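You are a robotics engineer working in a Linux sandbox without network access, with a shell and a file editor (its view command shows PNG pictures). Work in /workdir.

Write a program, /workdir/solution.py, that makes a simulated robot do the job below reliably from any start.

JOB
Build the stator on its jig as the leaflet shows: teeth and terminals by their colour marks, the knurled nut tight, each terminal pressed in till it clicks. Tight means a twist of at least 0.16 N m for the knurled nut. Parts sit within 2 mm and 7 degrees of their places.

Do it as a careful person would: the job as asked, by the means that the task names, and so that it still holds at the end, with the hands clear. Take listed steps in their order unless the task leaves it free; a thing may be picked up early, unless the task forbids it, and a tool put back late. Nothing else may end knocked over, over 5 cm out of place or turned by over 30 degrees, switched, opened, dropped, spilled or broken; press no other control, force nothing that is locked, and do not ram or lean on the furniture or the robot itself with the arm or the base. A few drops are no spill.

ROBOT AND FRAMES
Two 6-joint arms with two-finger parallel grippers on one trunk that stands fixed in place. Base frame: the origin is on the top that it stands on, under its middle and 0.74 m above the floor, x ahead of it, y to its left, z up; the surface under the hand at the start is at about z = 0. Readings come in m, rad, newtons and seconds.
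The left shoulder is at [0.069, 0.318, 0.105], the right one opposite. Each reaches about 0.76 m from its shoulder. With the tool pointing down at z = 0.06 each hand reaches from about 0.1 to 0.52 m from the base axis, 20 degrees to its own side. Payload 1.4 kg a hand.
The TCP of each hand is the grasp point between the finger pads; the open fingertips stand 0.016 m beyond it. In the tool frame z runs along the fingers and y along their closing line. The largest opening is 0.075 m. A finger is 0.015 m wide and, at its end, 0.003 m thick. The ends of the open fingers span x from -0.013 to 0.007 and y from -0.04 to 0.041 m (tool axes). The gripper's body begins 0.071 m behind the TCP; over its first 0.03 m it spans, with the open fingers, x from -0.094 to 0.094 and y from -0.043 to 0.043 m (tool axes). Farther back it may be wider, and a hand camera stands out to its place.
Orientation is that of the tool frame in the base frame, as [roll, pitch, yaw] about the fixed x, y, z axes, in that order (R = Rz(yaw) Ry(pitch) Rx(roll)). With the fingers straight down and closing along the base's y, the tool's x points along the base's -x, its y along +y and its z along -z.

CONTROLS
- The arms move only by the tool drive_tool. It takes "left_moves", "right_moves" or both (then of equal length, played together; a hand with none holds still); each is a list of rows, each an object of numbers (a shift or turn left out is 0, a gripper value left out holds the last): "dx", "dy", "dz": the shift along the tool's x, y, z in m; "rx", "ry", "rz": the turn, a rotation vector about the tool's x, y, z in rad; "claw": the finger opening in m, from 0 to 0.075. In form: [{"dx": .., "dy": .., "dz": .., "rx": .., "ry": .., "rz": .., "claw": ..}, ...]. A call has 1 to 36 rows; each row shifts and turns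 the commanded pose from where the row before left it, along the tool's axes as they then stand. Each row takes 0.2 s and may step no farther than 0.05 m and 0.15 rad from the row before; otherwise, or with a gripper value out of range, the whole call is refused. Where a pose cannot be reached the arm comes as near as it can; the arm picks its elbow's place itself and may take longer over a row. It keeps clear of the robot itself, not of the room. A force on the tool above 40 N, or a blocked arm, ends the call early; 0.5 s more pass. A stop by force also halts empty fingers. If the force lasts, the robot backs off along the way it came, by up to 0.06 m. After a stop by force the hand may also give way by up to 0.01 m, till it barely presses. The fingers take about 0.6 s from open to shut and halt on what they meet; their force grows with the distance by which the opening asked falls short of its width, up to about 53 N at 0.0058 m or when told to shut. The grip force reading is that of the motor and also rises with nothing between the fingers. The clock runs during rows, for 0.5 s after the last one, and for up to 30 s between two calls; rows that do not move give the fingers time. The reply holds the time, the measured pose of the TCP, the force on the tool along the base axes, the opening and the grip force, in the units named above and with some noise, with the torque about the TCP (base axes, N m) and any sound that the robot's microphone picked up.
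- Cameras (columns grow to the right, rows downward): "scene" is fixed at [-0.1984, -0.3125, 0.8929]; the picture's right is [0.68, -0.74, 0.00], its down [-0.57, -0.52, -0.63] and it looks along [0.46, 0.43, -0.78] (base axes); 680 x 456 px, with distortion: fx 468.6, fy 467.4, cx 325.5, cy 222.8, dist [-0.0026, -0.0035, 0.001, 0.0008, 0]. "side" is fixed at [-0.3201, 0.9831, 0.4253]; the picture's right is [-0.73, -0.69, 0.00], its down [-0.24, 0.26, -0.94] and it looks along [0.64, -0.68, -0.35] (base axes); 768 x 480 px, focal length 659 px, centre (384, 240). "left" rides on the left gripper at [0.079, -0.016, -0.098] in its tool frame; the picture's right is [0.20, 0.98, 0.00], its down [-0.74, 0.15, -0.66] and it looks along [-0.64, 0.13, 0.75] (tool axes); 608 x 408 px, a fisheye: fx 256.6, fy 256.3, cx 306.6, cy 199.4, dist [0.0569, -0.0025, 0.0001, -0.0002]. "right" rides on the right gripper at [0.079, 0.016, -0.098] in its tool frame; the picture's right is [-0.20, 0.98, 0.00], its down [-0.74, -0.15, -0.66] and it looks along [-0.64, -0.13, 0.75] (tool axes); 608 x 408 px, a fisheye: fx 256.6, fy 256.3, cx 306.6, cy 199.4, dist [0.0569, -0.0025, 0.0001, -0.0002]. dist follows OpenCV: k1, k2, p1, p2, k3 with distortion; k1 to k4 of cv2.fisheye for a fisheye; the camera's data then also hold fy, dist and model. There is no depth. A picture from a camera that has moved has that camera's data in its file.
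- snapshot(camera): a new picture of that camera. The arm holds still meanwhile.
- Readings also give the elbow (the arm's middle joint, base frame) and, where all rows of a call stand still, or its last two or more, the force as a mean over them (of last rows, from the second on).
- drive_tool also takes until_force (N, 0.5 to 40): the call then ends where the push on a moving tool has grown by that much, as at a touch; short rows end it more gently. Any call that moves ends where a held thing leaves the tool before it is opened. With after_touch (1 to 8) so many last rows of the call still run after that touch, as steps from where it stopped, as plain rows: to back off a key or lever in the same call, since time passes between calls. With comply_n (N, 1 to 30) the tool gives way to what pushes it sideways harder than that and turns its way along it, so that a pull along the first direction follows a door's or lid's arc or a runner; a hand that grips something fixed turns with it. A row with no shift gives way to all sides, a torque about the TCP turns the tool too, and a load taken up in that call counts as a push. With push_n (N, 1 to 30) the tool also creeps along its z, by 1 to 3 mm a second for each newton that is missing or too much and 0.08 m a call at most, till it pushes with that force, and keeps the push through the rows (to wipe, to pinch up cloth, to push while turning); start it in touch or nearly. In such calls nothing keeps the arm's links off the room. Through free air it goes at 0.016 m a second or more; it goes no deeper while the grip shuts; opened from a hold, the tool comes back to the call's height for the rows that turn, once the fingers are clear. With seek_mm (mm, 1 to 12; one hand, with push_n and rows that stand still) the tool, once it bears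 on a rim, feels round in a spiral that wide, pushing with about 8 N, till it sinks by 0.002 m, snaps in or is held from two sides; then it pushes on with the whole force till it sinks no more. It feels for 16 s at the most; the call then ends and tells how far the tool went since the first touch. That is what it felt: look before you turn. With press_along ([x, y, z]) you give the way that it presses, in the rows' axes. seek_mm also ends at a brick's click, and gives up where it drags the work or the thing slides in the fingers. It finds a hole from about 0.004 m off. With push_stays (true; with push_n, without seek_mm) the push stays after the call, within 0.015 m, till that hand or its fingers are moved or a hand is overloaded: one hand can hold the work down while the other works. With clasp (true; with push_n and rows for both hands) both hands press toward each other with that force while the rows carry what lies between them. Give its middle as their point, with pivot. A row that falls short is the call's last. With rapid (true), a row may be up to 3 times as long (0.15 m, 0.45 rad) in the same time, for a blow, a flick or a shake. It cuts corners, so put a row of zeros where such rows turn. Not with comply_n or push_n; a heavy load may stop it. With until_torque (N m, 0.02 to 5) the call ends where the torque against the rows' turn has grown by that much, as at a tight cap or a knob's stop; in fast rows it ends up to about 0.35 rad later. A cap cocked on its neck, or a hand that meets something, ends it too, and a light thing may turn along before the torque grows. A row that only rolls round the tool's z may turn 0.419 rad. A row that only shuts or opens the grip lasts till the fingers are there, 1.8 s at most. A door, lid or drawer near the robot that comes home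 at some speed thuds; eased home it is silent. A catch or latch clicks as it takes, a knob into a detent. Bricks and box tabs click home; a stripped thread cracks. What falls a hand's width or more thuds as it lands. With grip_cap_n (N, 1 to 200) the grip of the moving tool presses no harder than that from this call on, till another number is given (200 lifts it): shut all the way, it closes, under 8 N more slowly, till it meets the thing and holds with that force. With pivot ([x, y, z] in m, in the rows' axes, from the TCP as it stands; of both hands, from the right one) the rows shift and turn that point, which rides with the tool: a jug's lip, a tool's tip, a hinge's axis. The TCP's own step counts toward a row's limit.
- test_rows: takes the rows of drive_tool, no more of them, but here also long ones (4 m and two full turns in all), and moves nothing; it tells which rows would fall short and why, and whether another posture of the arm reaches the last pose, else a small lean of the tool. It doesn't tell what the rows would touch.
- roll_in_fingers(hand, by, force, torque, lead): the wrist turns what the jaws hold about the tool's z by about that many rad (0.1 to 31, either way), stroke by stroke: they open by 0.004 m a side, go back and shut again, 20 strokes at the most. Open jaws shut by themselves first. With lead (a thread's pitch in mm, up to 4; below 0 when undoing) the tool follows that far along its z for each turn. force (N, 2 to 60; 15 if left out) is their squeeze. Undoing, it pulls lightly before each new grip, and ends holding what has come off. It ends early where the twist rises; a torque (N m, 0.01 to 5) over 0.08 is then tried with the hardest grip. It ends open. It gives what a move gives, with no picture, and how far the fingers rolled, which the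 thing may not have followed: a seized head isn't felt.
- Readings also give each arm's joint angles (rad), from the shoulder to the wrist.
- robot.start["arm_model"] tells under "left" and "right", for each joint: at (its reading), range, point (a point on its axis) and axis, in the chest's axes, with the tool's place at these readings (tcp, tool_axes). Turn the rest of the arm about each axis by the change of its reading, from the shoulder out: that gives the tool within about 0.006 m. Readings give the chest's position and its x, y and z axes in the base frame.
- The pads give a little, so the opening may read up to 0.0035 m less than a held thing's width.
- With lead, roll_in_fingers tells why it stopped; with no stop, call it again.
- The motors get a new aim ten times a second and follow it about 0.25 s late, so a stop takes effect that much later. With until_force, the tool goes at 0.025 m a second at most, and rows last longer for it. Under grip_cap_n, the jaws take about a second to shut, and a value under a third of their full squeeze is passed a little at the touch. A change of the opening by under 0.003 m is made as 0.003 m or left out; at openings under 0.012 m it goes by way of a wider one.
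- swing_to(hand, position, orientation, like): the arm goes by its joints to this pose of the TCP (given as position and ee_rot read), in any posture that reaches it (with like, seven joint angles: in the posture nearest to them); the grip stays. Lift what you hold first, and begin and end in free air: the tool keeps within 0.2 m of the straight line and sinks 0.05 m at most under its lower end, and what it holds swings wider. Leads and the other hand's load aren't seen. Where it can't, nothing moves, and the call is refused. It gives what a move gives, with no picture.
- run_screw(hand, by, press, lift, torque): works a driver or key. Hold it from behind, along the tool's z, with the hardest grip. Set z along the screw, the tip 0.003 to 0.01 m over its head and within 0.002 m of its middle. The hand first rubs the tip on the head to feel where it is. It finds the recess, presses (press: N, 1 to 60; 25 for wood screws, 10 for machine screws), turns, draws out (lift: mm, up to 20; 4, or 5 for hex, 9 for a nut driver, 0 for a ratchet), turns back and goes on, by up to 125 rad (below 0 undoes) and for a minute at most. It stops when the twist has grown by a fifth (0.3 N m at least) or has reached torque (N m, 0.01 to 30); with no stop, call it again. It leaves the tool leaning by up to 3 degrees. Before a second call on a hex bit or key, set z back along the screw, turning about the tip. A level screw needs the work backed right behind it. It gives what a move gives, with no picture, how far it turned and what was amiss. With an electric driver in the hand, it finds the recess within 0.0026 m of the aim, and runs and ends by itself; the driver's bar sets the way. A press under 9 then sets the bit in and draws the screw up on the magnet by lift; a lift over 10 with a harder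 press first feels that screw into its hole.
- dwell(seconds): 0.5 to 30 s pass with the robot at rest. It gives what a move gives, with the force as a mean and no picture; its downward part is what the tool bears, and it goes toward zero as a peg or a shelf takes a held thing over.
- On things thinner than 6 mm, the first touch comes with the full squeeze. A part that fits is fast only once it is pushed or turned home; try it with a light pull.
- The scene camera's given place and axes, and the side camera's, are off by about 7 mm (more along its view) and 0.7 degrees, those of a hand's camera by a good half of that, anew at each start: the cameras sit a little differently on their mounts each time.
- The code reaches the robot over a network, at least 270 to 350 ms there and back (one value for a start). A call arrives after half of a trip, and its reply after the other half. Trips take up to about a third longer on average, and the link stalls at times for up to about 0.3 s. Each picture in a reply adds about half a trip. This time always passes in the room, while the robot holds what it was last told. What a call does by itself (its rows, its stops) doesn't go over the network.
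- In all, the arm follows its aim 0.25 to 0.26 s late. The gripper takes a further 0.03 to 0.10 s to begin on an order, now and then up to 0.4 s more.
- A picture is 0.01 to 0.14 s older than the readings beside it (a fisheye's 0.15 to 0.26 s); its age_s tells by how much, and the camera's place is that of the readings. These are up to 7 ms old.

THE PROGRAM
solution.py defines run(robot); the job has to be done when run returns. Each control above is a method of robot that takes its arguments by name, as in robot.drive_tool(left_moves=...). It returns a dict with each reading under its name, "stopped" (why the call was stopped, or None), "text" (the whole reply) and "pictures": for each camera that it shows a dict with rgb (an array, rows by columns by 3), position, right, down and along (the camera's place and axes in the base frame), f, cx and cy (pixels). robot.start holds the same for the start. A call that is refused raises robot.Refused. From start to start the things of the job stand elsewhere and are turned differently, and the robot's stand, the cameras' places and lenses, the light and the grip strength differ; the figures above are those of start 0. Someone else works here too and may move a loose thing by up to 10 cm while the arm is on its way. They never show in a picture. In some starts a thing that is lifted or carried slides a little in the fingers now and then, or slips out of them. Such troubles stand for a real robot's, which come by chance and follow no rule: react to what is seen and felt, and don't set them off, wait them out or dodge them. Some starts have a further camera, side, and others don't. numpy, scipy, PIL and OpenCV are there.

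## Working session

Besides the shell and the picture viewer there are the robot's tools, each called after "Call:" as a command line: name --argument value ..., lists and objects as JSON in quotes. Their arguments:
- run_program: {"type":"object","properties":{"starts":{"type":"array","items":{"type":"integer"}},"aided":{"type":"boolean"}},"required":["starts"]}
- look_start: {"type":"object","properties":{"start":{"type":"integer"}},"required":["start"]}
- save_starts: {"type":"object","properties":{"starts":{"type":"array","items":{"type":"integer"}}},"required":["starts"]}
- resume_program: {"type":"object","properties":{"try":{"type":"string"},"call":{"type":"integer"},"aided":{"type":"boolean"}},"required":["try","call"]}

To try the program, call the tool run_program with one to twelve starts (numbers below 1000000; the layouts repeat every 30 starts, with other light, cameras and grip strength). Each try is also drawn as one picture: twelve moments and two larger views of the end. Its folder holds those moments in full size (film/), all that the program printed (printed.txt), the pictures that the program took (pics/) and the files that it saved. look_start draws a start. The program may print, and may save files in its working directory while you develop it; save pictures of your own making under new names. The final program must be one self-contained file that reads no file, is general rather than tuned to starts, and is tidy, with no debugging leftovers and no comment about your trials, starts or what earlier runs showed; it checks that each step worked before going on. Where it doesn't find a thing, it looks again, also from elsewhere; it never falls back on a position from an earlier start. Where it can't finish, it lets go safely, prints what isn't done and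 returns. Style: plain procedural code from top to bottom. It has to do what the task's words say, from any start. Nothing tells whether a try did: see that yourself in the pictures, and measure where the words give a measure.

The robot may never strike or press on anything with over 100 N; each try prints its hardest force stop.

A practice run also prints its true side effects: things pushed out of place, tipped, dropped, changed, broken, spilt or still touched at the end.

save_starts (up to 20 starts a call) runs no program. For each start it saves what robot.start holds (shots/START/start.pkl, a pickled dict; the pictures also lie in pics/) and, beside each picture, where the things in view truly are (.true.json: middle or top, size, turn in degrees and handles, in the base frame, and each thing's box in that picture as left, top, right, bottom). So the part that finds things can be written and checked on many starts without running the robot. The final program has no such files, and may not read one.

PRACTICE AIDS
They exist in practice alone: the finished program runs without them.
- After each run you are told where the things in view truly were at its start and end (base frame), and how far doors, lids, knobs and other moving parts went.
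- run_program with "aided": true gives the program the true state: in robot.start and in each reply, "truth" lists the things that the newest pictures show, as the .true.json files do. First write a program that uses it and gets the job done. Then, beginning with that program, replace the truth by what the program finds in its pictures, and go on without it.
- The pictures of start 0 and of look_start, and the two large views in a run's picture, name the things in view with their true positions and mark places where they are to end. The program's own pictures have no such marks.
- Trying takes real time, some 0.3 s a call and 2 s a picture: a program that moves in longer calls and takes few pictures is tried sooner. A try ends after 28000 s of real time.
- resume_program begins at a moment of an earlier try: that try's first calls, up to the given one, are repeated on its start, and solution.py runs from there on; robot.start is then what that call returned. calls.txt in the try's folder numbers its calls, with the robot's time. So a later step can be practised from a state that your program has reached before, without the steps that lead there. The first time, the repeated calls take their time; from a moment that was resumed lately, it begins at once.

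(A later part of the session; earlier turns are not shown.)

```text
truly, at the end (base frame, m): red wound tooth middle [0.42, -0.081, 0.031], turned -77.0 degrees; red wound tooth middle [0.117, -0.052, 0.031], turned -146.0 degrees; yellow wound tooth middle [0.057, -0.476, 0.031], turned 78.0 degrees; yellow wound tooth middle [0.363, 0.001, 0.031], turned -69.0 degrees; blue wound tooth middle [0.339, -0.522, 0.031], turned 3.0 degrees; blue wound tooth middle [0.167, -0.018, 0.031], turned -168.0 degrees; red wound tooth middle [0.149, 0.174, 0.031], turned 1.0 degrees; red wound tooth middle [0.533, -0.504, 0.031], turned 174.0 degrees; yellow wound tooth middle [0.318, -0.075, 0.031], turned 142.0 degrees; yellow wound tooth middle [0.11, -0.466, 0.031], turned -63.0 degrees; blue wound tooth middle [0.37, 0.091, 0.031], turned 130.0 degrees; blue wound tooth middle [0.306, -0.4, 0.011], turned 162.0 degrees; stator sleeve middle [0.508, 0.119, 0.015], turned -27.0 degrees; centring mandrel middle [0.153, -0.155, 0.041], turned 93.0 degrees; connection board middle [0.369, -0.685, 0.008], turned -98.0 degrees; knurled nut middle [0.466, -0.513, 0.01], turned 104.0 degrees
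n about the tool's z of": [1.396, -1.396]} ]
   [call 22 drive_tool {} t 36.1 {"right joints allow a turn about the tool's z of": [1.571, -1.571]} ]
   [call 24 drive_tool {} t 39.2 {"right joints allow a turn about the tool's z of": [1.571, -1.571]} ]
   [call 26 drive_tool {} t 42.4 {"right joints allow a turn about the tool's z of": [1.396, -1.396]} ]
   [call 28 drive_tool {} t 45.1 {"right joints allow a turn about the tool's z of": [2.094, -2.094]} ]
   [call 30 drive_tool {} t 48.1 {"right joints allow a turn about the tool's z of": [2.094, -2.094]} ]
   [call 32 drive_tool {} t 50.9 {"right joints allow a turn about the tool's z of": [2.094, -2.094]} ]
   [call 34 drive_tool {} t 53.7 {"right joints allow a turn about the tool's z of": [2.094, -2.094]} ]
   [call 36 drive_tool {} t 61.9 {"left joints allow a turn about the tool's z of": [0.698, -3.665]} ]
   [call 38 drive_tool {} t 64.7 {"left joints allow a turn about the tool's z of": [1.047, -3.142]} ]
   [call 40 drive_tool {} t 67.9 {"left joints allow a turn about the tool's z of": [1.396, -2.793]} ]
   [call 42 drive_tool {} t 70.7 {"left joints allow a turn about the tool's z of": [1.571, -2.618]} ]
   [call 44 drive_tool {} t 74.2 {"left joints allow a turn about the tool's z of": [2.618, -1.571]} ]
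   [call 46 drive_tool {} t 78.1 {"left joints allow a turn about the tool's z of": [0.524, -1.222]} ]
   [call 48 drive_tool {} t 81.7 {"left joints allow a turn about the tool's z of": [4.014, -0.175]} ]
   [call 50 drive_tool {} t 86.3 {"left joints allow a turn about the tool's z of": [2.094, -2.094]} ]
   [call 51 drive_tool {} t 91.7 {"right joints allow a turn about the tool's z of": [4.189, -0.175]} ]
   [call 53 drive_tool {} t 96.1 {"right joints allow a turn about the tool's z of": [4.014, -0.175]} ]
   [call 55 drive_tool {} t 99.1 {"right joints allow a turn about the tool's z of": [3.491, -0.698]} ]
   [call 57 drive_tool {} t 104.2 {"right joints allow a turn about the tool's z of": [2.967, -1.745]} ]
   [call 59 drive_tool {} t 107.5 {"right joints allow a turn about the tool's z of": [1.92, -2.269]} ]
   [call 61 drive_tool {} t 111.7 {"right joints allow a turn about the tool's z of": [0.698, -3.491]} ]
   [call 63 drive_tool {} t 114.8 {"right joints allow a turn about the tool's z of": [0.0, -4.189]} ]
   [call 65 drive_tool {} t 119.1 {"right joints allow a turn about the tool's z of": [2.269, -2.094]} ]
jig at [ 0.275 -0.18 ], calibrated to 0.79 px
[9, 11] real 176 cpu 4

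start 8: the program ran to its end; ended at 126 s after 65 calls; force stops 0; side effects: none; picture: runs/009_start8/film.png
truly, at the start (base frame, m): red wound tooth middle [0.132, -0.125, 0.031], turned -176.0 degrees; red wound tooth middle [0.105, -0.032, 0.031], turned -165.0 degrees; yellow wound tooth middle [0.36, -0.099, 0.01], turned 171.0 degrees; yellow wound tooth middle [0.138, 0.144, 0.031], turned 118.0 degrees; blue wound tooth middle [0.151, -0.062, 0.031], turned 164.0 degrees; blue wound tooth middle [0.342, 0.184, 0.031], turned 177.0 degrees; red wound tooth middle [0.158, -0.011, 0.031], turned 11.0 degrees; red wound tooth middle [0.168, 0.048, 0.031], turned 13.0 degrees; yellow wound tooth middle [0.475, 0.01, 0.031], turned -120.0 degrees; yellow wound tooth middle [0.418, 0.051, 0.031], turned -5.0 degrees; blue wound tooth middle [0.409, 0.158, 0.031], turned -164.0 degrees; blue wound tooth middle [0.307, -0.091, 0.018], turned -90.0 degrees; stator sleeve middle [0.289, 0.438, 0.015], turned -145.0 degrees; centring mandrel middle [0.066, 0.143, 0.041], turned 32.0 degrees; connection board middle [0.437, -0.169, 0.008], turned 178.0 degrees; knurled nut middle [0.433, -0.343, 0.01], turned 105.0 degrees
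truly, at the end (base frame, m): red wound tooth middle [0.132, -0.125, 0.031], turned -176.0 degrees; red wound tooth middle [0.105, -0.032, 0.031], turned -165.0 degrees; yellow wound tooth middle [0.36, -0.099, 0.01], turned 171.0 degrees; yellow wound tooth middle [0.138, 0.144, 0.031], turned 118.0 degrees; blue wound tooth middle [0.151, -0.062, 0.031], turned 164.0 degrees; blue wound tooth middle [0.342, 0.184, 0.031], turned 177.0 degrees; red wound tooth middle [0.158, -0.011, 0.031], turned 11.0 degrees; red wound tooth middle [0.168, 0.048, 0.031], turned 13.0 degrees; yellow wound tooth middle [0.475, 0.01, 0.031], turned -120.0 degrees; yellow wound tooth middle [0.418, 0.051, 0.031], turned -5.0 degrees; blue wound tooth middle [0.409, 0.158, 0.031], turned -164.0 degrees; blue wound tooth middle [0.307, -0.091, 0.018], turned -90.0 degrees; stator sleeve middle [0.289, 0.438, 0.015], turned -145.0 degrees; centring mandrel middle [0.066, 0.143, 0.041], turned 32.0 degrees; connection board middle [0.437, -0.169, 0.008], turned 178.0 degrees; knurled nut middle [0.433, -0.343, 0.01], turned 105.0 degrees
 about the tool's z of": [1.396, -1.396]} ]
   [call 22 drive_tool {} t 36.5 {"right joints allow a turn about the tool's z of": [1.571, -1.571]} ]
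   [call 24 drive_tool {} t 39.5 {"right joints allow a turn about the tool's z of": [1.571, -1.571]} ]
   [call 26 drive_tool {} t 42.6 {"right joints allow a turn about the tool's z of": [1.571, -1.571]} ]
   [call 28 drive_tool {} t 45.4 {"right joints allow a turn about the tool's z of": [2.094, -2.094]} ]
   [call 30 drive_tool {} t 48.2 {"right joints allow a turn about the tool's z of": [2.094, -2.094]} ]
   [call 32 drive_tool {} t 51.1 {"right joints allow a turn about the tool's z of": [2.094, -2.094]} ]
   [call 34 drive_tool {} t 54.0 {"right joints allow a turn about the tool's z of": [2.094, -2.094]} ]
   [call 36 drive_tool {} t 62.2 {"left joints allow a turn about the tool's z of": [0.175, -4.189]} ]
   [call 38 drive_tool {} t 65.4 {"left joints allow a turn about the tool's z of": [0.698, -3.665]} ]
   [call 40 drive_tool {} t 68.1 {"left joints allow a turn about the tool's z of": [0.698, -3.491]} ]
   [call 42 drive_tool {} t 72.3 {"left joints allow a turn about the tool's z of": [2.443, -1.92]} ]
   [call 44 drive_tool {} t 77.2 {"left joints allow a turn about the tool's z of": [3.316, -1.047]} ]
   [call 46 drive_tool {} t 80.5 {"left joints allow a turn about the tool's z of": [3.491, -0.698]} ]
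   [call 48 drive_tool {} t 83.4 {"left joints allow a turn about the tool's z of": [0.349, -0.524]} ]
   [call 50 drive_tool {} t 88.6 {"left joints allow a turn about the tool's z of": [2.094, -2.094]} ]
   [call 51 drive_tool {} t 96.5 {"right joints allow a turn about the tool's z of": [1.047, -0.175]} ]
   [call 53 drive_tool {} t 100.1 {"right joints allow a turn about the tool's z of": [4.363, -0.175]} ]
   [call 55 drive_tool {} t 103.8 {"right joints allow a turn about the tool's z of": [3.84, -0.349]} ]
   [call 57 drive_tool {} t 107.9 {"right joints allow a turn about the tool's z of": [3.142, -1.047]} ]
   [call 59 drive_tool {} t 112.3 {"right joints allow a turn about the tool's z of": [1.745, -2.618]} ]
   [call 61 drive_tool {} t 117.2 {"right joints allow a turn about the tool's z of": [0.175, -4.014]} ]
   [call 63 drive_tool {} t 120.1 {"right joints allow a turn about the tool's z of": [0.175, -1.047]} ]
   [call 65 drive_tool {} t 125.3 {"right joints allow a turn about the tool's z of": [2.094, -2.269]} ]
jig at [0.274 0.021], calibrated to 0.72 px
[9, 11] real 182 cpu 4

start 10: the program ran to its end; ended at 117 s after 65 calls; force stops 0; side effects: none; picture: runs/009_start10/film.png
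truly, at the start (base frame, m): red wound tooth middle [0.154, 0.004, 0.031], turned 69.0 degrees; red wound tooth middle [0.267, 0.643, 0.031], turned -107.0 degrees; yellow wound tooth middle [0.149, -0.077, 0.031], turned -16.0 degrees; yellow wound tooth middle [0.204, 0.538, 0.031], turned -76.0 degrees; blue wound tooth middle [0.091, -0.147, 0.031], turned -143.0 degrees; blue wound tooth middle [0.408, 0.189, 0.031], turned -157.0 degrees; red wound tooth middle [0.373, 0.446, 0.031], turned 44.0 degrees; red wound tooth middle [0.346, 0.12, 0.016], turned -113.0 degrees; yellow wound tooth middle [0.458, 0.484, 0.031], turned 0.0 degrees; yellow wound tooth middle [0.193, -0.273, 0.031], turned 126.0 degrees; blue wound tooth middle [0.376, 0.396, 0.031], turned -104.0 degrees; blue wound tooth middle [0.145, 0.193, 0.031], turned 155.0 degrees; stator sleeve middle [0.411, 0.655, 0.015], turned 112.0 degrees; centring mandrel middle [0.394, 0.101, 0.041], turned 17.0 degrees; connection board middle [0.472, -0.035, 0.008], turned -65.0 degrees; knurled nut middle [0.482, -0.158, 0.01], turned -117.0 degrees
truly, at the end (base frame, m): red wound tooth middle [0.154, 0.004, 0.031], turned 69.0 degrees; red wound tooth middle [0.267, 0.643, 0.031], turned -107.0 degrees; yellow wound tooth middle [0.149, -0.077, 0.031], turned -16.0 degrees; yellow wound tooth middle [0.204, 0.538, 0.031], turned -76.0 degrees; blue wound tooth middle [0.091, -0.147, 0.031], turned -143.0 degrees; blue wound tooth middle [0.408, 0.189, 0.031], turned -157.0 degrees; red wound tooth middle [0.373, 0.446, 0.031], turned 44.0 degrees; red wound tooth middle [0.346, 0.12, 0.016], turned -113.0 degrees; yellow wound tooth middle [0.458, 0.484, 0.031], turned 0.0 degrees; yellow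 wound tooth middle [0.193, -0.273, 0.031], turned 126.0 degrees; blue wound tooth middle [0.376, 0.396, 0.031], turned -104.0 degrees; blue wound tooth middle [0.145, 0.193, 0.031], turned 155.0 degrees; stator sleeve middle [0.411, 0.655, 0.015], turned 112.0 degrees; centring mandrel middle [0.394, 0.101, 0.041], turned 17.0 degrees; connection board middle [0.472, -0.035, 0.008], turned -65.0 degrees; knurled nut middle [0.482, -0.158, 0.01], turned -117.0 degrees
rn about the tool's z of": [1.571, -1.571]} ]
   [call 22 drive_tool {} t 34.7 {"right joints allow a turn about the tool's z of": [1.571, -1.571]} ]
   [call 24 drive_tool {} t 37.6 {"right joints allow a turn about the tool's z of": [1.571, -1.571]} ]
   [call 26 drive_tool {} t 40.5 {"right joints allow a turn about the tool's z of": [1.571, -1.571]} ]
   [call 28 drive_tool {} t 43.0 {"right joints allow a turn about the tool's z of": [2.094, -2.094]} ]
   [call 30 drive_tool {} t 45.8 {"right joints allow a turn about the tool's z of": [2.094, -2.094]} ]
   [call 32 drive_tool {} t 48.5 {"right joints allow a turn about the tool's z of": [2.094, -2.094]} ]
   [call 34 drive_tool {} t 51.2 {"right joints allow a turn about the tool's z of": [2.094, -2.094]} ]
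   [call 36 drive_tool {} t 58.2 {"left joints allow a turn about the tool's z of": [0.175, -4.189]} ]
   [call 38 drive_tool {} t 61.8 {"left joints allow a turn about the tool's z of": [0.175, -4.014]} ]
   [call 40 drive_tool {} t 64.8 {"left joints allow a turn about the tool's z of": [0.698, -3.491]} ]
   [call 42 drive_tool {} t 69.8 {"left joints allow a turn about the tool's z of": [2.269, -2.443]} ]
   [call 44 drive_tool {} t 73.5 {"left joints allow a turn about the tool's z of": [2.967, -1.396]} ]
   [call 46 drive_tool {} t 76.4 {"left joints allow a turn about the tool's z of": [2.967, -1.222]} ]
   [call 48 drive_tool {} t 80.1 {"left joints allow a turn about the tool's z of": [4.189, 0.0]} ]
   [call 50 drive_tool {} t 84.0 {"left joints allow a turn about the tool's z of": [2.094, -2.094]} ]
   [call 51 drive_tool {} t 91.3 {"right joints allow a turn about the tool's z of": [4.189, -0.175]} ]
   [call 53 drive_tool {} t 95.5 {"right joints allow a turn about the tool's z of": [3.491, -0.698]} ]
   [call 55 drive_tool {} t 98.6 {"right joints allow a turn about the tool's z of": [2.618, -1.571]} ]
   [call 57 drive_tool {} t 101.1 {"right joints allow a turn about the tool's z of": [2.443, -1.745]} ]
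   [call 59 drive_tool {} t 104.5 {"right joints allow a turn about the tool's z of": [1.571, -2.618]} ]
   [call 61 drive_tool {} t 108.4 {"right joints allow a turn about the tool's z of": [0.698, -3.491]} ]
   [call 63 drive_tool {} t 111.8 {"right joints allow a turn about the tool's z of": [0.349, -0.873]} ]
   [call 65 drive_tool {} t 116.7 {"right joints allow a turn about the tool's z of": [2.269, -2.094]} ]
jig at [0.284 0.226], calibrated to 0.84 px
[10, 10] real 176 cpu 4

start 12: the program ran to its end; ended at 119 s after 65 calls; force stops 0; side effects: none; picture: runs/009_start12/film.png
truly, at the start (base frame, m): red wound tooth middle [0.108, 0.128, 0.031], turned -28.0 degrees; red wound tooth middle [0.143, 0.209, 0.031], turned -82.0 degrees; yellow wound tooth middle [0.45, -0.156, 0.031], turned -13.0 degrees; yellow wound tooth middle [0.417, 0.313, 0.031], turned -85.0 degrees; blue wound tooth middle [0.277, 0.119, 0.031], turned 24.0 degrees; blue wound tooth middle [0.435, 0.361, 0.031], turned -78.0 degrees; red wound tooth middle [0.153, 0.319, 0.031], turned -42.0 degrees; red wound tooth middle [0.352, 0.123, 0.031], turned -32.0 degrees; yellow wound tooth middle [0.094, 0.509, 0.031], turned -115.0 degrees; yellow wound tooth middle [0.407, 0.143, 0.031], turned -19.0 degrees; blue wound tooth middle [0.351, 0.385, 0.031], turned -65.0 degrees; blue wound tooth middle [0.13, 0.047, 0.01], turned 77.0 degrees; stator sleeve middle [0.436, 0.644, 0.015], turned 163.0 degrees; centring mandrel middle [0.447, 0.246, 0.041], turned -14.0 degrees; connection board middle [0.404, -0.009, 0.008], turned -57.0 degrees; knurled nut middle [0.388, -0.122, 0.01], turned 13.0 degrees
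truly, at the end (base frame, m): red wound tooth middle [0.108, 0.128, 0.031], turned -28.0 degrees; red wound tooth middle [0.143, 0.209, 0.031], turned -82.0 degrees; yellow wound tooth middle [0.45, -0.156, 0.031], turned -13.0 degrees; yellow wound tooth middle [0.417, 0.313, 0.031], turned -85.0 degrees; blue wound tooth middle [0.277, 0.119, 0.031], turned 24.0 degrees; blue wound tooth middle [0.435, 0.361, 0.031], turned -78.0 degrees; red wound tooth middle [0.153, 0.319, 0.031], turned -42.0 degrees; red wound tooth middle [0.352, 0.123, 0.031], turned -32.0 degrees; yellow wound tooth middle [0.094, 0.509, 0.031], turned -115.0 degrees; yellow wound tooth middle [0.407, 0.143, 0.031], turned -19.0 degrees; blue wound tooth middle [0.351, 0.385, 0.031], turned -65.0 degrees; blue wound tooth middle [0.13, 0.047, 0.01], turned 77.0 degrees; stator sleeve middle [0.436, 0.644, 0.015], turned 163.0 degrees; centring mandrel middle [0.447, 0.246, 0.041], turned -14.0 degrees; connection board middle [0.404, -0.009, 0.008], turned -57.0 degrees; knurled nut middle [0.388, -0.122, 0.01], turned 13.0 degrees
a turn about the tool's z of": [1.571, -1.571]} ]
   [call 22 drive_tool {} t 35.0 {"right joints allow a turn about the tool's z of": [1.571, -1.571]} ]
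   [call 24 drive_tool {} t 37.9 {"right joints allow a turn about the tool's z of": [1.571, -1.571]} ]
   [call 26 drive_tool {} t 40.9 {"right joints allow a turn about the tool's z of": [1.571, -1.571]} ]
   [call 28 drive_tool {} t 43.3 {"right joints allow a turn about the tool's z of": [2.094, -2.094]} ]
   [call 30 drive_tool {} t 46.1 {"right joints allow a turn about the tool's z of": [2.094, -2.094]} ]
   [call 32 drive_tool {} t 48.9 {"right joints allow a turn about the tool's z of": [2.094, -2.094]} ]
   [call 34 drive_tool {} t 51.6 {"right joints allow a turn about the tool's z of": [2.094, -2.094]} ]
   [call 36 drive_tool {} t 58.7 {"left joints allow a turn about the tool's z of": [0.175, -4.189]} ]
   [call 38 drive_tool {} t 62.3 {"left joints allow a turn about the tool's z of": [0.175, -4.014]} ]
   [call 40 drive_tool {} t 65.3 {"left joints allow a turn about the tool's z of": [0.698, -3.491]} ]
   [call 42 drive_tool {} t 70.5 {"left joints allow a turn about the tool's z of": [2.269, -2.443]} ]
   [call 44 drive_tool {} t 74.2 {"left joints allow a turn about the tool's z of": [2.967, -1.396]} ]
   [call 46 drive_tool {} t 77.2 {"left joints allow a turn about the tool's z of": [2.967, -1.222]} ]
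   [call 48 drive_tool {} t 80.9 {"left joints allow a turn about the tool's z of": [4.189, 0.0]} ]
   [call 50 drive_tool {} t 85.0 {"left joints allow a turn about the tool's z of": [2.094, -2.094]} ]
   [call 51 drive_tool {} t 92.1 {"right joints allow a turn about the tool's z of": [4.014, -0.175]} ]
   [call 53 drive_tool {} t 95.1 {"right joints allow a turn about the tool's z of": [3.84, -0.349]} ]
   [call 55 drive_tool {} t 99.3 {"right joints allow a turn about the tool's z of": [2.269, -1.745]} ]
   [call 57 drive_tool {} t 102.6 {"right joints allow a turn about the tool's z of": [2.269, -1.92]} ]
   [call 59 drive_tool {} t 106.6 {"right joints allow a turn about the tool's z of": [1.222, -2.967]} ]
   [call 61 drive_tool {} t 110.5 {"right joints allow a turn about the tool's z of": [0.698, -3.491]} ]
   [call 63 drive_tool {} t 113.9 {"right joints allow a turn about the tool's z of": [0.349, -3.84]} ]
   [call 65 drive_tool {} t 118.7 {"right joints allow a turn about the tool's z of": [2.094, -2.094]} ]
jig at [0.283 0.226], calibrated to 1.02 px
[10, 7] real 176 cpu 4

start 13: the program ran to its end; ended at 119 s after 65 calls; force stops 0; side effects: none; picture: runs/009_start13/film.png
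truly, at the start (base frame, m): red wound tooth middle [0.149, 0.212, 0.031], turned -96.0 degrees; red wound tooth middle [0.128, -0.077, 0.031], turned -103.0 degrees; yellow wound tooth middle [0.067, -0.117, 0.031], turned 11.0 degrees; yellow wound tooth middle [0.477, 0.111, 0.031], turned 105.0 degrees; blue wound tooth middle [0.359, -0.227, 0.031], turned -32.0 degrees; blue wound tooth middle [0.178, 0.301, 0.031], turned 133.0 degrees; red wound tooth middle [0.378, 0.214, 0.031], turned 9.0 degrees; red wound tooth middle [0.448, -0.024, 0.031], turned 146.0 degrees; yellow wound tooth middle [0.422, 0.103, 0.031], turned -152.0 degrees; yellow wound tooth middle [0.15, -0.031, 0.031], turned 64.0 degrees; blue wound tooth middle [0.381, 0.27, 0.031], turned -124.0 degrees; blue wound tooth middle [0.407, 0.142, 0.011], turned 165.0 degrees; stator sleeve middle [0.425, 0.412, 0.015], turned 122.0 degrees; centring mandrel middle [0.433, -0.108, 0.041], turned 59.0 degrees; connection board middle [0.515, -0.239, 0.008], turned -104.0 degrees; knurled nut middle [0.365, -0.314, 0.01], turned -110.0 degrees
truly, at the end (base frame, m): red wound tooth middle [0.149, 0.212, 0.031], turned -96.0 degrees; red wound tooth middle [0.128, -0.077, 0.031], turned -103.0 degrees; yellow wound tooth middle [0.067, -0.117, 0.031], turned 11.0 degrees; yellow wound tooth middle [0.477, 0.111, 0.031], turned 105.0 degrees; blue wound tooth middle [0.359, -0.227, 0.031], turned -32.0 degrees; blue wound tooth middle [0.178, 0.301, 0.031], turned 133.0 degrees; red wound tooth middle [0.378, 0.214, 0.031], turned 9.0 degrees; red wound tooth middle [0.448, -0.024, 0.031], turned 146.0 degrees; yellow wound tooth middle [0.422, 0.103, 0.031], turned -152.0 degrees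; yellow wound tooth middle [0.15, -0.031, 0.031], turned 64.0 degrees; blue wound tooth middle [0.381, 0.27, 0.031], turned -124.0 degrees; blue wound tooth middle [0.407, 0.142, 0.011], turned 165.0 degrees; stator sleeve middle [0.425, 0.412, 0.015], turned 122.0 degrees; centring mandrel middle [0.433, -0.108, 0.041], turned 59.0 degrees; connection board middle [0.515, -0.239, 0.008], turned -104.0 degrees; knurled nut middle [0.365, -0.314, 0.01], turned -110.0 degrees
 about the tool's z of": [1.571, -1.571]} ]
   [call 22 drive_tool {} t 34.4 {"right joints allow a turn about the tool's z of": [1.571, -1.571]} ]
   [call 24 drive_tool {} t 37.2 {"right joints allow a turn about the tool's z of": [1.571, -1.571]} ]
   [call 26 drive_tool {} t 40.1 {"right joints allow a turn about the tool's z of": [1.571, -1.571]} ]
   [call 28 drive_tool {} t 42.5 {"right joints allow a turn about the tool's z of": [2.094, -2.094]} ]
   [call 30 drive_tool {} t 45.2 {"right joints allow a turn about the tool's z of": [2.094, -2.094]} ]
   [call 32 drive_tool {} t 47.9 {"right joints allow a turn about the tool's z of": [2.094, -2.094]} ]
   [call 34 drive_tool {} t 50.6 {"right joints allow a turn about the tool's z of": [2.094, -2.094]} ]
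   [call 36 drive_tool {} t 58.4 {"left joints allow a turn about the tool's z of": [0.175, -4.189]} ]
   [call 38 drive_tool {} t 61.3 {"left joints allow a turn about the tool's z of": [0.698, -3.491]} ]
   [call 40 drive_tool {} t 64.2 {"left joints allow a turn about the tool's z of": [0.873, -3.491]} ]
   [call 42 drive_tool {} t 67.7 {"left joints allow a turn about the tool's z of": [2.793, -1.745]} ]
   [call 44 drive_tool {} t 72.9 {"left joints allow a turn about the tool's z of": [3.316, -1.047]} ]
   [call 46 drive_tool {} t 75.9 {"left joints allow a turn about the tool's z of": [3.491, -0.698]} ]
   [call 48 drive_tool {} t 78.8 {"left joints allow a turn about the tool's z of": [0.873, -0.175]} ]
   [call 50 drive_tool {} t 83.8 {"left joints allow a turn about the tool's z of": [2.094, -2.094]} ]
   [call 51 drive_tool {} t 91.6 {"right joints allow a turn about the tool's z of": [1.222, -0.175]} ]
   [call 53 drive_tool {} t 95.5 {"right joints allow a turn about the tool's z of": [3.665, -0.524]} ]
   [call 55 drive_tool {} t 98.8 {"right joints allow a turn about the tool's z of": [3.665, -0.698]} ]
   [call 57 drive_tool {} t 102.7 {"right joints allow a turn about the tool's z of": [2.094, -2.094]} ]
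   [call 59 drive_tool {} t 106.9 {"right joints allow a turn about the tool's z of": [0.873, -0.524]} ]
   [call 61 drive_tool {} t 110.0 {"right joints allow a turn about the tool's z of": [0.524, -3.665]} ]
   [call 63 drive_tool {} t 113.4 {"right joints allow a turn about the tool's z of": [0.349, -3.665]} ]
   [call 65 drive_tool {} t 118.3 {"right joints allow a turn about the tool's z of": [2.094, -2.094]} ]
jig at [0.289 0.026], calibrated to 0.55 px
[9, 11] real 174 cpu 4

start 14: the program ran to its end; ended at 123 s after 65 calls; force stops 0; side effects: none; picture: runs/009_start14/film.png
truly, at the start (base frame, m): red wound tooth middle [0.338, -0.285, 0.031], turned 168.0 degrees; red wound tooth middle [0.092, 0.0, 0.031], turned -85.0 degrees; yellow wound tooth middle [0.252, -0.547, 0.031], turned 158.0 degrees; yellow wound tooth middle [0.471, 0.238, 0.031], turned -139.0 degrees; blue wound tooth middle [0.39, -0.088, 0.031], turned -122.0 degrees; blue wound tooth middle [0.244, 0.025, 0.031], turned -66.0 degrees; red wound tooth middle [0.427, 0.003, 0.031], turned -136.0 degrees; red wound tooth middle [0.11, -0.148, 0.031], turned -108.0 degrees; yellow wound tooth middle [0.078, 0.114, 0.031], turned 124.0 degrees; yellow wound tooth middle [0.447, -0.137, 0.031], turned -87.0 degrees; blue wound tooth middle [0.564, 0.167, 0.031], turned -80.0 degrees; blue wound tooth middle [0.322, -0.241, 0.011], turned -180.0 degrees; stator sleeve middle [0.28, 0.364, 0.015], turned -157.0 degrees; centring mandrel middle [0.396, 0.137, 0.041], turned 53.0 degrees; connection board middle [0.459, -0.437, 0.008], turned -159.0 degrees; knurled nut middle [0.346, -0.352, 0.01], turned 51.0 degrees
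truly, at the end (base frame, m): red wound tooth middle [0.338, -0.285, 0.031], turned 168.0 degrees; red wound tooth middle [0.092, 0.0, 0.031], turned -85.0 degrees; yellow wound tooth middle [0.252, -0.547, 0.031], turned 158.0 degrees; yellow wound tooth middle [0.471, 0.238, 0.031], turned -139.0 degrees; blue wound tooth middle [0.39, -0.088, 0.031], turned -122.0 degrees; blue wound tooth middle [0.244, 0.025, 0.031], turned -66.0 degrees; red wound tooth middle [0.427, 0.003, 0.031], turned -136.0 degrees; red wound tooth middle [0.11, -0.148, 0.031], turned -108.0 degrees; yellow wound tooth middle [0.078, 0.114, 0.031], turned 124.0 degrees; yellow wound tooth middle [0.447, -0.137, 0.031], turned -87.0 degrees; blue wound tooth middle [0.564, 0.167, 0.031], turned -80.0 degrees; blue wound tooth middle [0.322, -0.241, 0.011], turned -180.0 degrees; stator sleeve middle [0.28, 0.364, 0.015], turned -157.0 degrees; centring mandrel middle [0.396, 0.137, 0.041], turned 53.0 degrees; connection board middle [0.459, -0.437, 0.008], turned -159.0 degrees; knurled nut middle [0.346, -0.352, 0.01], turned 51.0 degrees
n about the tool's z of": [1.571, -1.571]} ]
   [call 22 drive_tool {} t 36.0 {"right joints allow a turn about the tool's z of": [1.571, -1.571]} ]
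   [call 24 drive_tool {} t 39.0 {"right joints allow a turn about the tool's z of": [1.571, -1.571]} ]
   [call 26 drive_tool {} t 42.1 {"right joints allow a turn about the tool's z of": [1.571, -1.571]} ]
   [call 28 drive_tool {} t 44.7 {"right joints allow a turn about the tool's z of": [2.094, -2.094]} ]
   [call 30 drive_tool {} t 47.5 {"right joints allow a turn about the tool's z of": [2.094, -2.094]} ]
   [call 32 drive_tool {} t 50.3 {"right joints allow a turn about the tool's z of": [2.094, -2.094]} ]
   [call 34 drive_tool {} t 53.1 {"right joints allow a turn about the tool's z of": [2.094, -2.094]} ]
   [call 36 drive_tool {} t 61.4 {"left joints allow a turn about the tool's z of": [0.698, -3.665]} ]
   [call 38 drive_tool {} t 64.4 {"left joints allow a turn about the tool's z of": [0.698, -3.491]} ]
   [call 40 drive_tool {} t 67.6 {"left joints allow a turn about the tool's z of": [1.396, -2.793]} ]
   [call 42 drive_tool {} t 71.8 {"left joints allow a turn about the tool's z of": [2.094, -1.92]} ]
   [call 44 drive_tool {} t 76.5 {"left joints allow a turn about the tool's z of": [3.665, -0.698]} ]
   [call 46 drive_tool {} t 79.8 {"left joints allow a turn about the tool's z of": [4.014, -0.175]} ]
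   [call 48 drive_tool {} t 83.0 {"left joints allow a turn about the tool's z of": [4.014, -0.175]} ]
   [call 50 drive_tool {} t 87.9 {"left joints allow a turn about the tool's z of": [2.094, -2.094]} ]
   [call 51 drive_tool {} t 95.3 {"right joints allow a turn about the tool's z of": [3.84, -0.175]} ]
   [call 53 drive_tool {} t 99.1 {"right joints allow a turn about the tool's z of": [3.84, -0.349]} ]
   [call 55 drive_tool {} t 103.2 {"right joints allow a turn about the tool's z of": [3.665, -0.873]} ]
   [call 57 drive_tool {} t 108.0 {"right joints allow a turn about the tool's z of": [1.92, -2.269]} ]
   [call 59 drive_tool {} t 111.2 {"right joints allow a turn about the tool's z of": [1.571, -2.618]} ]
   [call 61 drive_tool {} t 115.3 {"right joints allow a turn about the tool's z of": [0.524, -3.84]} ]
   [call 63 drive_tool {} t 118.6 {"right joints allow a turn about the tool's z of": [0.175, -4.014]} ]
   [call 65 drive_tool {} t 122.9 {"right joints allow a turn about the tool's z of": [2.269, -2.094]} ]
jig at [ 0.294 -0.067], calibrated to 0.65 px
[11, 10] real 177 cpu 4

start 15: the program ran to its end; ended at 116 s after 65 calls; force stops 0; side effects: none; picture: runs/009_start15/film.png
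truly, at the start (base frame, m): red wound tooth middle [0.387, -0.63, 0.031], turned 64.0 degrees; red wound tooth middle [0.414, -0.273, 0.031], turned 40.0 degrees; yellow wound tooth middle [0.533, -0.495, 0.031], turned -44.0 degrees; yellow wound tooth middle [0.395, 0.121, 0.031], turned 91.0 degrees; blue wound tooth middle [0.157, -0.563, 0.031], turned 43.0 degrees; blue wound tooth middle [0.491, -0.146, 0.031], turned 85.0 degrees; red wound tooth middle [0.427, -0.18, 0.01], turned -108.0 degrees; red wound tooth middle [0.459, -0.212, 0.031], turned 158.0 degrees; yellow wound tooth middle [0.12, 0.049, 0.031], turned -27.0 degrees; yellow wound tooth middle [0.372, -0.556, 0.031], turned -119.0 degrees; blue wound tooth middle [0.064, -0.104, 0.031], turned -122.0 degrees; blue wound tooth middle [0.167, -0.089, 0.031], turned -45.0 degrees; stator sleeve middle [0.358, 0.252, 0.015], turned -38.0 degrees; centring mandrel middle [0.388, -0.019, 0.041], turned 80.0 degrees; connection board middle [0.406, -0.379, 0.008], turned -71.0 degrees; knurled nut middle [0.467, -0.582, 0.01], turned -146.0 degrees
truly, at the end (base frame, m): red wound tooth middle [0.387, -0.63, 0.031], turned 64.0 degrees; red wound tooth middle [0.414, -0.273, 0.031], turned 40.0 degrees; yellow wound tooth middle [0.533, -0.495, 0.031], turned -44.0 degrees; yellow wound tooth middle [0.395, 0.121, 0.031], turned 91.0 degrees; blue wound tooth middle [0.157, -0.563, 0.031], turned 43.0 degrees; blue wound tooth middle [0.491, -0.146, 0.031], turned 85.0 degrees; red wound tooth middle [0.427, -0.18, 0.01], turned -108.0 degrees; red wound tooth middle [0.459, -0.212, 0.031], turned 158.0 degrees; yellow wound tooth middle [0.12, 0.049, 0.031], turned -27.0 degrees; yellow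 wound tooth middle [0.372, -0.556, 0.031], turned -119.0 degrees; blue wound tooth middle [0.064, -0.104, 0.031], turned -122.0 degrees; blue wound tooth middle [0.167, -0.089, 0.031], turned -45.0 degrees; stator sleeve middle [0.358, 0.252, 0.015], turned -38.0 degrees; centring mandrel middle [0.388, -0.019, 0.041], turned 80.0 degrees; connection board middle [0.406, -0.379, 0.008], turned -71.0 degrees; knurled nut middle [0.467, -0.582, 0.01], turned -146.0 degrees
 about the tool's z of": [1.571, -1.571]} ]
   [call 22 drive_tool {} t 34.6 {"right joints allow a turn about the tool's z of": [1.571, -1.571]} ]
   [call 24 drive_tool {} t 37.6 {"right joints allow a turn about the tool's z of": [1.571, -1.571]} ]
   [call 26 drive_tool {} t 40.5 {"right joints allow a turn about the tool's z of": [1.571, -1.571]} ]
   [call 28 drive_tool {} t 43.0 {"right joints allow a turn about the tool's z of": [2.094, -2.094]} ]
   [call 30 drive_tool {} t 45.7 {"right joints allow a turn about the tool's z of": [2.094, -2.094]} ]
   [call 32 drive_tool {} t 48.5 {"right joints allow a turn about the tool's z of": [2.094, -2.094]} ]
   [call 34 drive_tool {} t 51.2 {"right joints allow a turn about the tool's z of": [2.094, -2.094]} ]
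   [call 36 drive_tool {} t 59.9 {"left joints allow a turn about the tool's z of": [0.698, -3.491]} ]
   [call 38 drive_tool {} t 63.0 {"left joints allow a turn about the tool's z of": [1.571, -2.618]} ]
   [call 40 drive_tool {} t 66.4 {"left joints allow a turn about the tool's z of": [2.269, -1.92]} ]
   [call 42 drive_tool {} t 70.0 {"left joints allow a turn about the tool's z of": [2.967, -1.396]} ]
   [call 44 drive_tool {} t 73.7 {"left joints allow a turn about the tool's z of": [0.698, -1.047]} ]
   [call 46 drive_tool {} t 76.7 {"left joints allow a turn about the tool's z of": [3.665, -0.698]} ]
   [call 48 drive_tool {} t 79.8 {"left joints allow a turn about the tool's z of": [3.84, -0.349]} ]
   [call 50 drive_tool {} t 84.4 {"left joints allow a turn about the tool's z of": [2.094, -2.094]} ]
   [call 51 drive_tool {} t 89.9 {"right joints allow a turn about the tool's z of": [4.189, -0.175]} ]
   [call 53 drive_tool {} t 93.5 {"right joints allow a turn about the tool's z of": [4.014, -0.349]} ]
   [call 55 drive_tool {} t 96.2 {"right joints allow a turn about the tool's z of": [3.491, -0.698]} ]
   [call 57 drive_tool {} t 101.2 {"right joints allow a turn about the tool's z of": [2.967, -1.745]} ]
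   [call 59 drive_tool {} t 104.3 {"right joints allow a turn about the tool's z of": [1.92, -2.269]} ]
   [call 61 drive_tool {} t 108.5 {"right joints allow a turn about the tool's z of": [0.698, -3.491]} ]
   [call 63 drive_tool {} t 111.5 {"right joints allow a turn about the tool's z of": [0.698, -3.491]} ]
   [call 65 drive_tool {} t 116.2 {"right joints allow a turn about the tool's z of": [2.094, -2.094]} ]
jig at [ 0.284 -0.183], calibrated to 0.75 px
[10, 10] real 171 cpu 4

start 16: the program ran to its end; ended at 114 s after 65 calls; force stops 0; side effects: none; picture: runs/009_start16/film.png
truly, at the start (base frame, m): red wound tooth middle [0.052, -0.071, 0.031], turned 100.0 degrees; red wound tooth middle [0.354, 0.347, 0.031], turned -176.0 degrees; yellow wound tooth middle [0.458, 0.25, 0.031], turned 162.0 degrees; yellow wound tooth middle [0.131, 0.517, 0.031], turned -94.0 degrees; blue wound tooth middle [0.125, 0.084, 0.031], turned 168.0 degrees; blue wound tooth middle [0.163, 0.243, 0.031], turned -9.0 degrees; red wound tooth middle [0.136, 0.303, 0.031], turned 164.0 degrees; red wound tooth middle [0.365, -0.138, 0.031], turned 120.0 degrees; yellow wound tooth middle [0.173, 0.406, 0.011], turned 134.0 degrees; yellow wound tooth middle [0.161, 0.194, 0.031], turned 30.0 degrees; blue wound tooth middle [0.431, 0.195, 0.031], turned -36.0 degrees; blue wound tooth middle [0.331, 0.122, 0.031], turned 150.0 degrees; stator sleeve middle [0.413, 0.527, 0.015], turned 96.0 degrees; centring mandrel middle [0.421, 0.361, 0.041], turned -110.0 degrees; connection board middle [0.425, 0.055, 0.008], turned 11.0 degrees; knurled nut middle [0.499, -0.121, 0.01], turned 97.0 degrees
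truly, at the end (base frame, m): red wound tooth middle [0.052, -0.071, 0.031], turned 100.0 degrees; red wound tooth middle [0.354, 0.347, 0.031], turned -176.0 degrees; yellow wound tooth middle [0.458, 0.25, 0.031], turned 162.0 degrees; yellow wound tooth middle [0.131, 0.517, 0.031], turned -94.0 degrees; blue wound tooth middle [0.125, 0.084, 0.031], turned 168.0 degrees; blue wound tooth middle [0.163, 0.243, 0.031], turned -9.0 degrees; red wound tooth middle [0.136, 0.303, 0.031], turned 164.0 degrees; red wound tooth middle [0.365, -0.138, 0.031], turned 120.0 degrees; yellow wound tooth middle [0.173, 0.406, 0.011], turned 134.0 degrees; yellow wound tooth middle [0.161, 0.194, 0.031], turned 30.0 degrees; blue wound tooth middle [0.431, 0.195, 0.031], turned -36.0 degrees; blue wound tooth middle [0.331, 0.122, 0.031], turned 150.0 degrees; stator sleeve middle [0.413, 0.527, 0.015], turned 96.0 degrees; centring mandrel middle [0.421, 0.361, 0.041], turned -110.0 degrees; connection board middle [0.425, 0.055, 0.008], turned 11.0 degrees; knurled nut middle [0.499, -0.121, 0.01], turned 97.0 degrees
 a turn about the tool's z of": [1.571, -1.571]} ]
   [call 22 drive_tool {} t 33.6 {"right joints allow a turn about the tool's z of": [1.571, -1.571]} ]
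   [call 24 drive_tool {} t 36.4 {"right joints allow a turn about the tool's z of": [1.571, -1.571]} ]
   [call 26 drive_tool {} t 39.2 {"right joints allow a turn about the tool's z of": [1.396, -1.396]} ]
   [call 28 drive_tool {} t 41.6 {"right joints allow a turn about the tool's z of": [2.094, -2.094]} ]
   [call 30 drive_tool {} t 44.3 {"right joints allow a turn about the tool's z of": [2.094, -2.094]} ]
   [call 32 drive_tool {} t 46.9 {"right joints allow a turn about the tool's z of": [2.094, -2.094]} ]
   [call 34 drive_tool {} t 49.5 {"right joints allow a turn about the tool's z of": [2.094, -2.094]} ]
   [call 36 drive_tool {} t 56.9 {"left joints allow a turn about the tool's z of": [0.524, -3.84]} ]
   [call 38 drive_tool {} t 59.5 {"left joints allow a turn about the tool's z of": [0.698, -3.491]} ]
   [call 40 drive_tool {} t 62.6 {"left joints allow a turn about the tool's z of": [0.698, -3.665]} ]
   [call 42 drive_tool {} t 66.8 {"left joints allow a turn about the tool's z of": [0.698, -3.491]} ]
   [call 44 drive_tool {} t 72.1 {"left joints allow a turn about the tool's z of": [2.967, -1.222]} ]
   [call 46 drive_tool {} t 76.5 {"left joints allow a turn about the tool's z of": [3.84, -0.698]} ]
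   [call 48 drive_tool {} t 80.0 {"left joints allow a turn about the tool's z of": [4.189, 0.0]} ]
   [call 50 drive_tool {} t 83.8 {"left joints allow a turn about the tool's z of": [2.269, -2.094]} ]
   [call 51 drive_tool {} t 90.9 {"right joints allow a turn about the tool's z of": [4.014, -0.175]} ]
   [call 53 drive_tool {} t 93.3 {"right joints allow a turn about the tool's z of": [0.524, -0.698]} ]
   [call 55 drive_tool {} t 96.6 {"right joints allow a turn about the tool's z of": [3.142, -1.047]} ]
   [call 57 drive_tool {} t 99.2 {"right joints allow a turn about the tool's z of": [2.967, -1.222]} ]
   [call 59 drive_tool {} t 103.3 {"right joints allow a turn about the tool's z of": [1.222, -2.967]} ]
   [call 61 drive_tool {} t 106.9 {"right joints allow a turn about the tool's z of": [0.873, -3.316]} ]
   [call 63 drive_tool {} t 109.6 {"right joints allow a turn about the tool's z of": [0.349, -3.84]} ]
   [call 65 drive_tool {} t 114.0 {"right joints allow a turn about the tool's z of": [2.269, -2.094]} ]
jig at [0.294 0.219], calibrated to 0.59 px
[10, 9] real 176 cpu 4

start 17: the program ran to its end; ended at 122 s after 65 calls; force stops 0; side effects: none; picture: runs/009_start17/film.png
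truly, at the start (base frame, m): red wound tooth middle [0.492, -0.347, 0.031], turned -66.0 degrees; red wound tooth middle [0.111, 0.159, 0.031], turned 36.0 degrees; yellow wound tooth middle [0.13, -0.401, 0.031], turned 162.0 degrees; yellow wound tooth middle [0.429, 0.074, 0.031], turned -72.0 degrees; blue wound tooth middle [0.044, -0.144, 0.031], turned -98.0 degrees; blue wound tooth middle [0.376, 0.257, 0.031], turned 124.0 degrees; red wound tooth middle [0.164, 0.155, 0.031], turned 172.0 degrees; red wound tooth middle [0.198, -0.439, 0.031], turned -124.0 degrees; yellow wound tooth middle [0.401, 0.164, 0.031], turned -169.0 degrees; yellow wound tooth middle [0.358, 0.168, 0.01], turned -10.0 degrees; blue wound tooth middle [0.479, 0.011, 0.031], turned -125.0 degrees; blue wound tooth middle [0.137, -0.014, 0.031], turned 33.0 degrees; stator sleeve middle [0.353, 0.44, 0.015], turned -105.0 degrees; centring mandrel middle [0.155, 0.318, 0.041], turned 86.0 degrees; connection board middle [0.438, -0.101, 0.008], turned 26.0 degrees; knurled nut middle [0.439, -0.22, 0.01], turned 109.0 degrees
truly, at the end (base frame, m): red wound tooth middle [0.492, -0.347, 0.031], turned -66.0 degrees; red wound tooth middle [0.111, 0.159, 0.031], turned 36.0 degrees; yellow wound tooth middle [0.13, -0.401, 0.031], turned 162.0 degrees; yellow wound tooth middle [0.429, 0.074, 0.031], turned -72.0 degrees; blue wound tooth middle [0.044, -0.144, 0.031], turned -98.0 degrees; blue wound tooth middle [0.376, 0.257, 0.031], turned 124.0 degrees; red wound tooth middle [0.164, 0.155, 0.031], turned 172.0 degrees; red wound tooth middle [0.198, -0.439, 0.031], turned -124.0 degrees; yellow wound tooth middle [0.401, 0.164, 0.031], turned -169.0 degrees; yellow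 wound tooth middle [0.358, 0.168, 0.01], turned -10.0 degrees; blue wound tooth middle [0.479, 0.011, 0.031], turned -125.0 degrees; blue wound tooth middle [0.137, -0.014, 0.031], turned 33.0 degrees; stator sleeve middle [0.353, 0.44, 0.015], turned -105.0 degrees; centring mandrel middle [0.155, 0.318, 0.041], turned 86.0 degrees; connection board middle [0.438, -0.101, 0.008], turned 26.0 degrees; knurled nut middle [0.439, -0.22, 0.01], turned 109.0 degrees
 turn about the tool's z of": [1.571, -1.571]} ]
   [call 22 drive_tool {} t 36.5 {"right joints allow a turn about the tool's z of": [1.571, -1.571]} ]
   [call 24 drive_tool {} t 39.5 {"right joints allow a turn about the tool's z of": [1.571, -1.571]} ]
   [call 26 drive_tool {} t 42.5 {"right joints allow a turn about the tool's z of": [1.396, -1.396]} ]
   [call 28 drive_tool {} t 45.2 {"right joints allow a turn about the tool's z of": [2.094, -2.094]} ]
   [call 30 drive_tool {} t 48.1 {"right joints allow a turn about the tool's z of": [2.094, -2.094]} ]
   [call 32 drive_tool {} t 50.9 {"right joints allow a turn about the tool's z of": [2.094, -2.094]} ]
   [call 34 drive_tool {} t 53.8 {"right joints allow a turn about the tool's z of": [2.094, -2.094]} ]
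   [call 36 drive_tool {} t 61.9 {"left joints allow a turn about the tool's z of": [0.175, -4.189]} ]
   [call 38 drive_tool {} t 64.6 {"left joints allow a turn about the tool's z of": [0.524, -3.84]} ]
   [call 40 drive_tool {} t 67.2 {"left joints allow a turn about the tool's z of": [0.698, -3.491]} ]
   [call 42 drive_tool {} t 71.4 {"left joints allow a turn about the tool's z of": [2.793, -1.745]} ]
   [call 44 drive_tool {} t 76.8 {"left joints allow a turn about the tool's z of": [3.316, -1.047]} ]
   [call 46 drive_tool {} t 79.9 {"left joints allow a turn about the tool's z of": [3.491, -0.698]} ]
   [call 48 drive_tool {} t 83.0 {"left joints allow a turn about the tool's z of": [0.873, -0.175]} ]
   [call 50 drive_tool {} t 88.0 {"left joints allow a turn about the tool's z of": [2.269, -2.094]} ]
   [call 51 drive_tool {} t 94.3 {"right joints allow a turn about the tool's z of": [4.189, -0.175]} ]
   [call 53 drive_tool {} t 97.5 {"right joints allow a turn about the tool's z of": [3.84, -0.349]} ]
   [call 55 drive_tool {} t 100.6 {"right joints allow a turn about the tool's z of": [3.491, -0.873]} ]
   [call 57 drive_tool {} t 105.1 {"right joints allow a turn about the tool's z of": [2.269, -1.92]} ]
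   [call 59 drive_tool {} t 110.0 {"right joints allow a turn about the tool's z of": [0.349, -3.84]} ]
   [call 61 drive_tool {} t 113.7 {"right joints allow a turn about the tool's z of": [0.349, -4.014]} ]
   [call 63 drive_tool {} t 117.5 {"right joints allow a turn about the tool's z of": [0.0, -4.189]} ]
   [call 65 drive_tool {} t 122.0 {"right joints allow a turn about the tool's z of": [2.094, -2.094]} ]
jig at [0.287 0.023], calibrated to 0.57 px
[8, 11] real 182 cpu 4

start 19: the program ran to its end; ended at 115 s after 65 calls; force stops 0; side effects: none; picture: runs/009_start19/film.png
truly, at the start (base frame, m): red wound tooth middle [0.393, -0.544, 0.031], turned -1.0 degrees; red wound tooth middle [0.455, -0.111, 0.031], turned 56.0 degrees; yellow wound tooth middle [0.34, -0.386, 0.011], turned 81.0 degrees; yellow wound tooth middle [0.026, -0.08, 0.031], turned -90.0 degrees; blue wound tooth middle [0.46, -0.317, 0.031], turned 74.0 degrees; blue wound tooth middle [0.181, -0.056, 0.011], turned -75.0 degrees; red wound tooth middle [0.437, -0.185, 0.031], turned 133.0 degrees; yellow wound tooth middle [0.337, 0.305, 0.031], turned 159.0 degrees; yellow wound tooth middle [0.064, -0.495, 0.031], turned -33.0 degrees; blue wound tooth middle [0.086, -0.001, 0.031], turned 54.0 degrees; blue wound tooth middle [0.162, -0.24, 0.031], turned -125.0 degrees; stator sleeve middle [0.429, 0.176, 0.015], turned -175.0 degrees; centring mandrel middle [0.213, 0.195, 0.041], turned 7.0 degrees; connection board middle [0.411, -0.395, 0.008], turned -94.0 degrees; knurled nut middle [0.448, -0.479, 0.01], turned 147.0 degrees; red terminal middle [0.215, -0.557, 0.006], turned 12.0 degrees
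truly, at the end (base frame, m): red wound tooth middle [0.393, -0.544, 0.031], turned -1.0 degrees; red wound tooth middle [0.455, -0.111, 0.031], turned 56.0 degrees; yellow wound tooth middle [0.34, -0.386, 0.011], turned 81.0 degrees; yellow wound tooth middle [0.026, -0.08, 0.031], turned -90.0 degrees; blue wound tooth middle [0.46, -0.317, 0.031], turned 74.0 degrees; blue wound tooth middle [0.181, -0.056, 0.011], turned -75.0 degrees; red wound tooth middle [0.145, -0.172, 0.031], turned -152.0 degrees; red wound tooth middle [0.437, -0.185, 0.031], turned 133.0 degrees; yellow wound tooth middle [0.337, 0.305, 0.031], turned 159.0 degrees; yellow wound tooth middle [0.064, -0.495, 0.031], turned -33.0 degrees; blue wound tooth middle [0.086, -0.001, 0.031], turned 54.0 degrees; blue wound tooth middle [0.162, -0.24, 0.031], turned -125.0 degrees; stator sleeve middle [0.429, 0.176, 0.015], turned -175.0 degrees; centring mandrel middle [0.213, 0.195, 0.041], turned 7.0 degrees; connection board middle [0.411, -0.395, 0.008], turned -94.0 degrees; knurled nut middle [0.448, -0.479, 0.01], turned 147.0 degrees
n about the tool's z of": [1.571, -1.571]} ]
   [call 22 drive_tool {} t 34.8 {"right joints allow a turn about the tool's z of": [1.571, -1.571]} ]
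   [call 24 drive_tool {} t 37.7 {"right joints allow a turn about the tool's z of": [1.571, -1.571]} ]
   [call 26 drive_tool {} t 40.6 {"right joints allow a turn about the tool's z of": [1.571, -1.571]} ]
   [call 28 drive_tool {} t 43.2 {"right joints allow a turn about the tool's z of": [2.094, -2.094]} ]
   [call 30 drive_tool {} t 45.9 {"right joints allow a turn about the tool's z of": [2.094, -2.094]} ]
   [call 32 drive_tool {} t 48.7 {"right joints allow a turn about the tool's z of": [2.094, -2.094]} ]
   [call 34 drive_tool {} t 51.4 {"right joints allow a turn about the tool's z of": [2.094, -2.094]} ]
   [call 36 drive_tool {} t 60.3 {"left joints allow a turn about the tool's z of": [0.0, -4.014]} ]
   [call 38 drive_tool {} t 63.9 {"left joints allow a turn about the tool's z of": [0.873, -3.316]} ]
   [call 40 drive_tool {} t 66.7 {"left joints allow a turn about the tool's z of": [1.047, -3.142]} ]
   [call 42 drive_tool {} t 70.7 {"left joints allow a turn about the tool's z of": [2.094, -2.094]} ]
   [call 44 drive_tool {} t 73.2 {"left joints allow a turn about the tool's z of": [2.793, -1.571]} ]
   [call 46 drive_tool {} t 77.0 {"left joints allow a turn about the tool's z of": [3.316, -0.873]} ]
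   [call 48 drive_tool {} t 80.0 {"left joints allow a turn about the tool's z of": [4.014, -0.175]} ]
   [call 50 drive_tool {} t 84.5 {"left joints allow a turn about the tool's z of": [2.094, -2.094]} ]
   [call 51 drive_tool {} t 90.2 {"right joints allow a turn about the tool's z of": [3.84, -0.524]} ]
   [call 53 drive_tool {} t 93.1 {"right joints allow a turn about the tool's z of": [3.316, -0.873]} ]
   [call 55 drive_tool {} t 97.0 {"right joints allow a turn about the tool's z of": [3.142, -1.222]} ]
   [call 57 drive_tool {} t 100.2 {"right joints allow a turn about the tool's z of": [2.094, -2.618]} ]
   [call 59 drive_tool {} t 103.3 {"right joints allow a turn about the tool's z of": [1.222, -2.967]} ]
   [call 61 drive_tool {} t 107.7 {"right joints allow a turn about the tool's z of": [0.698, -3.84]} ]
   [call 63 drive_tool {} t 111.5 {"right joints allow a turn about the tool's z of": [0.175, -4.014]} ]
   [call 65 drive_tool {} t 115.2 {"right joints allow a turn about the tool's z of": [2.094, -2.094]} ]
jig at [ 0.29  -0.174], calibrated to 0.61 px
[10, 11] real 169 cpu 4
```

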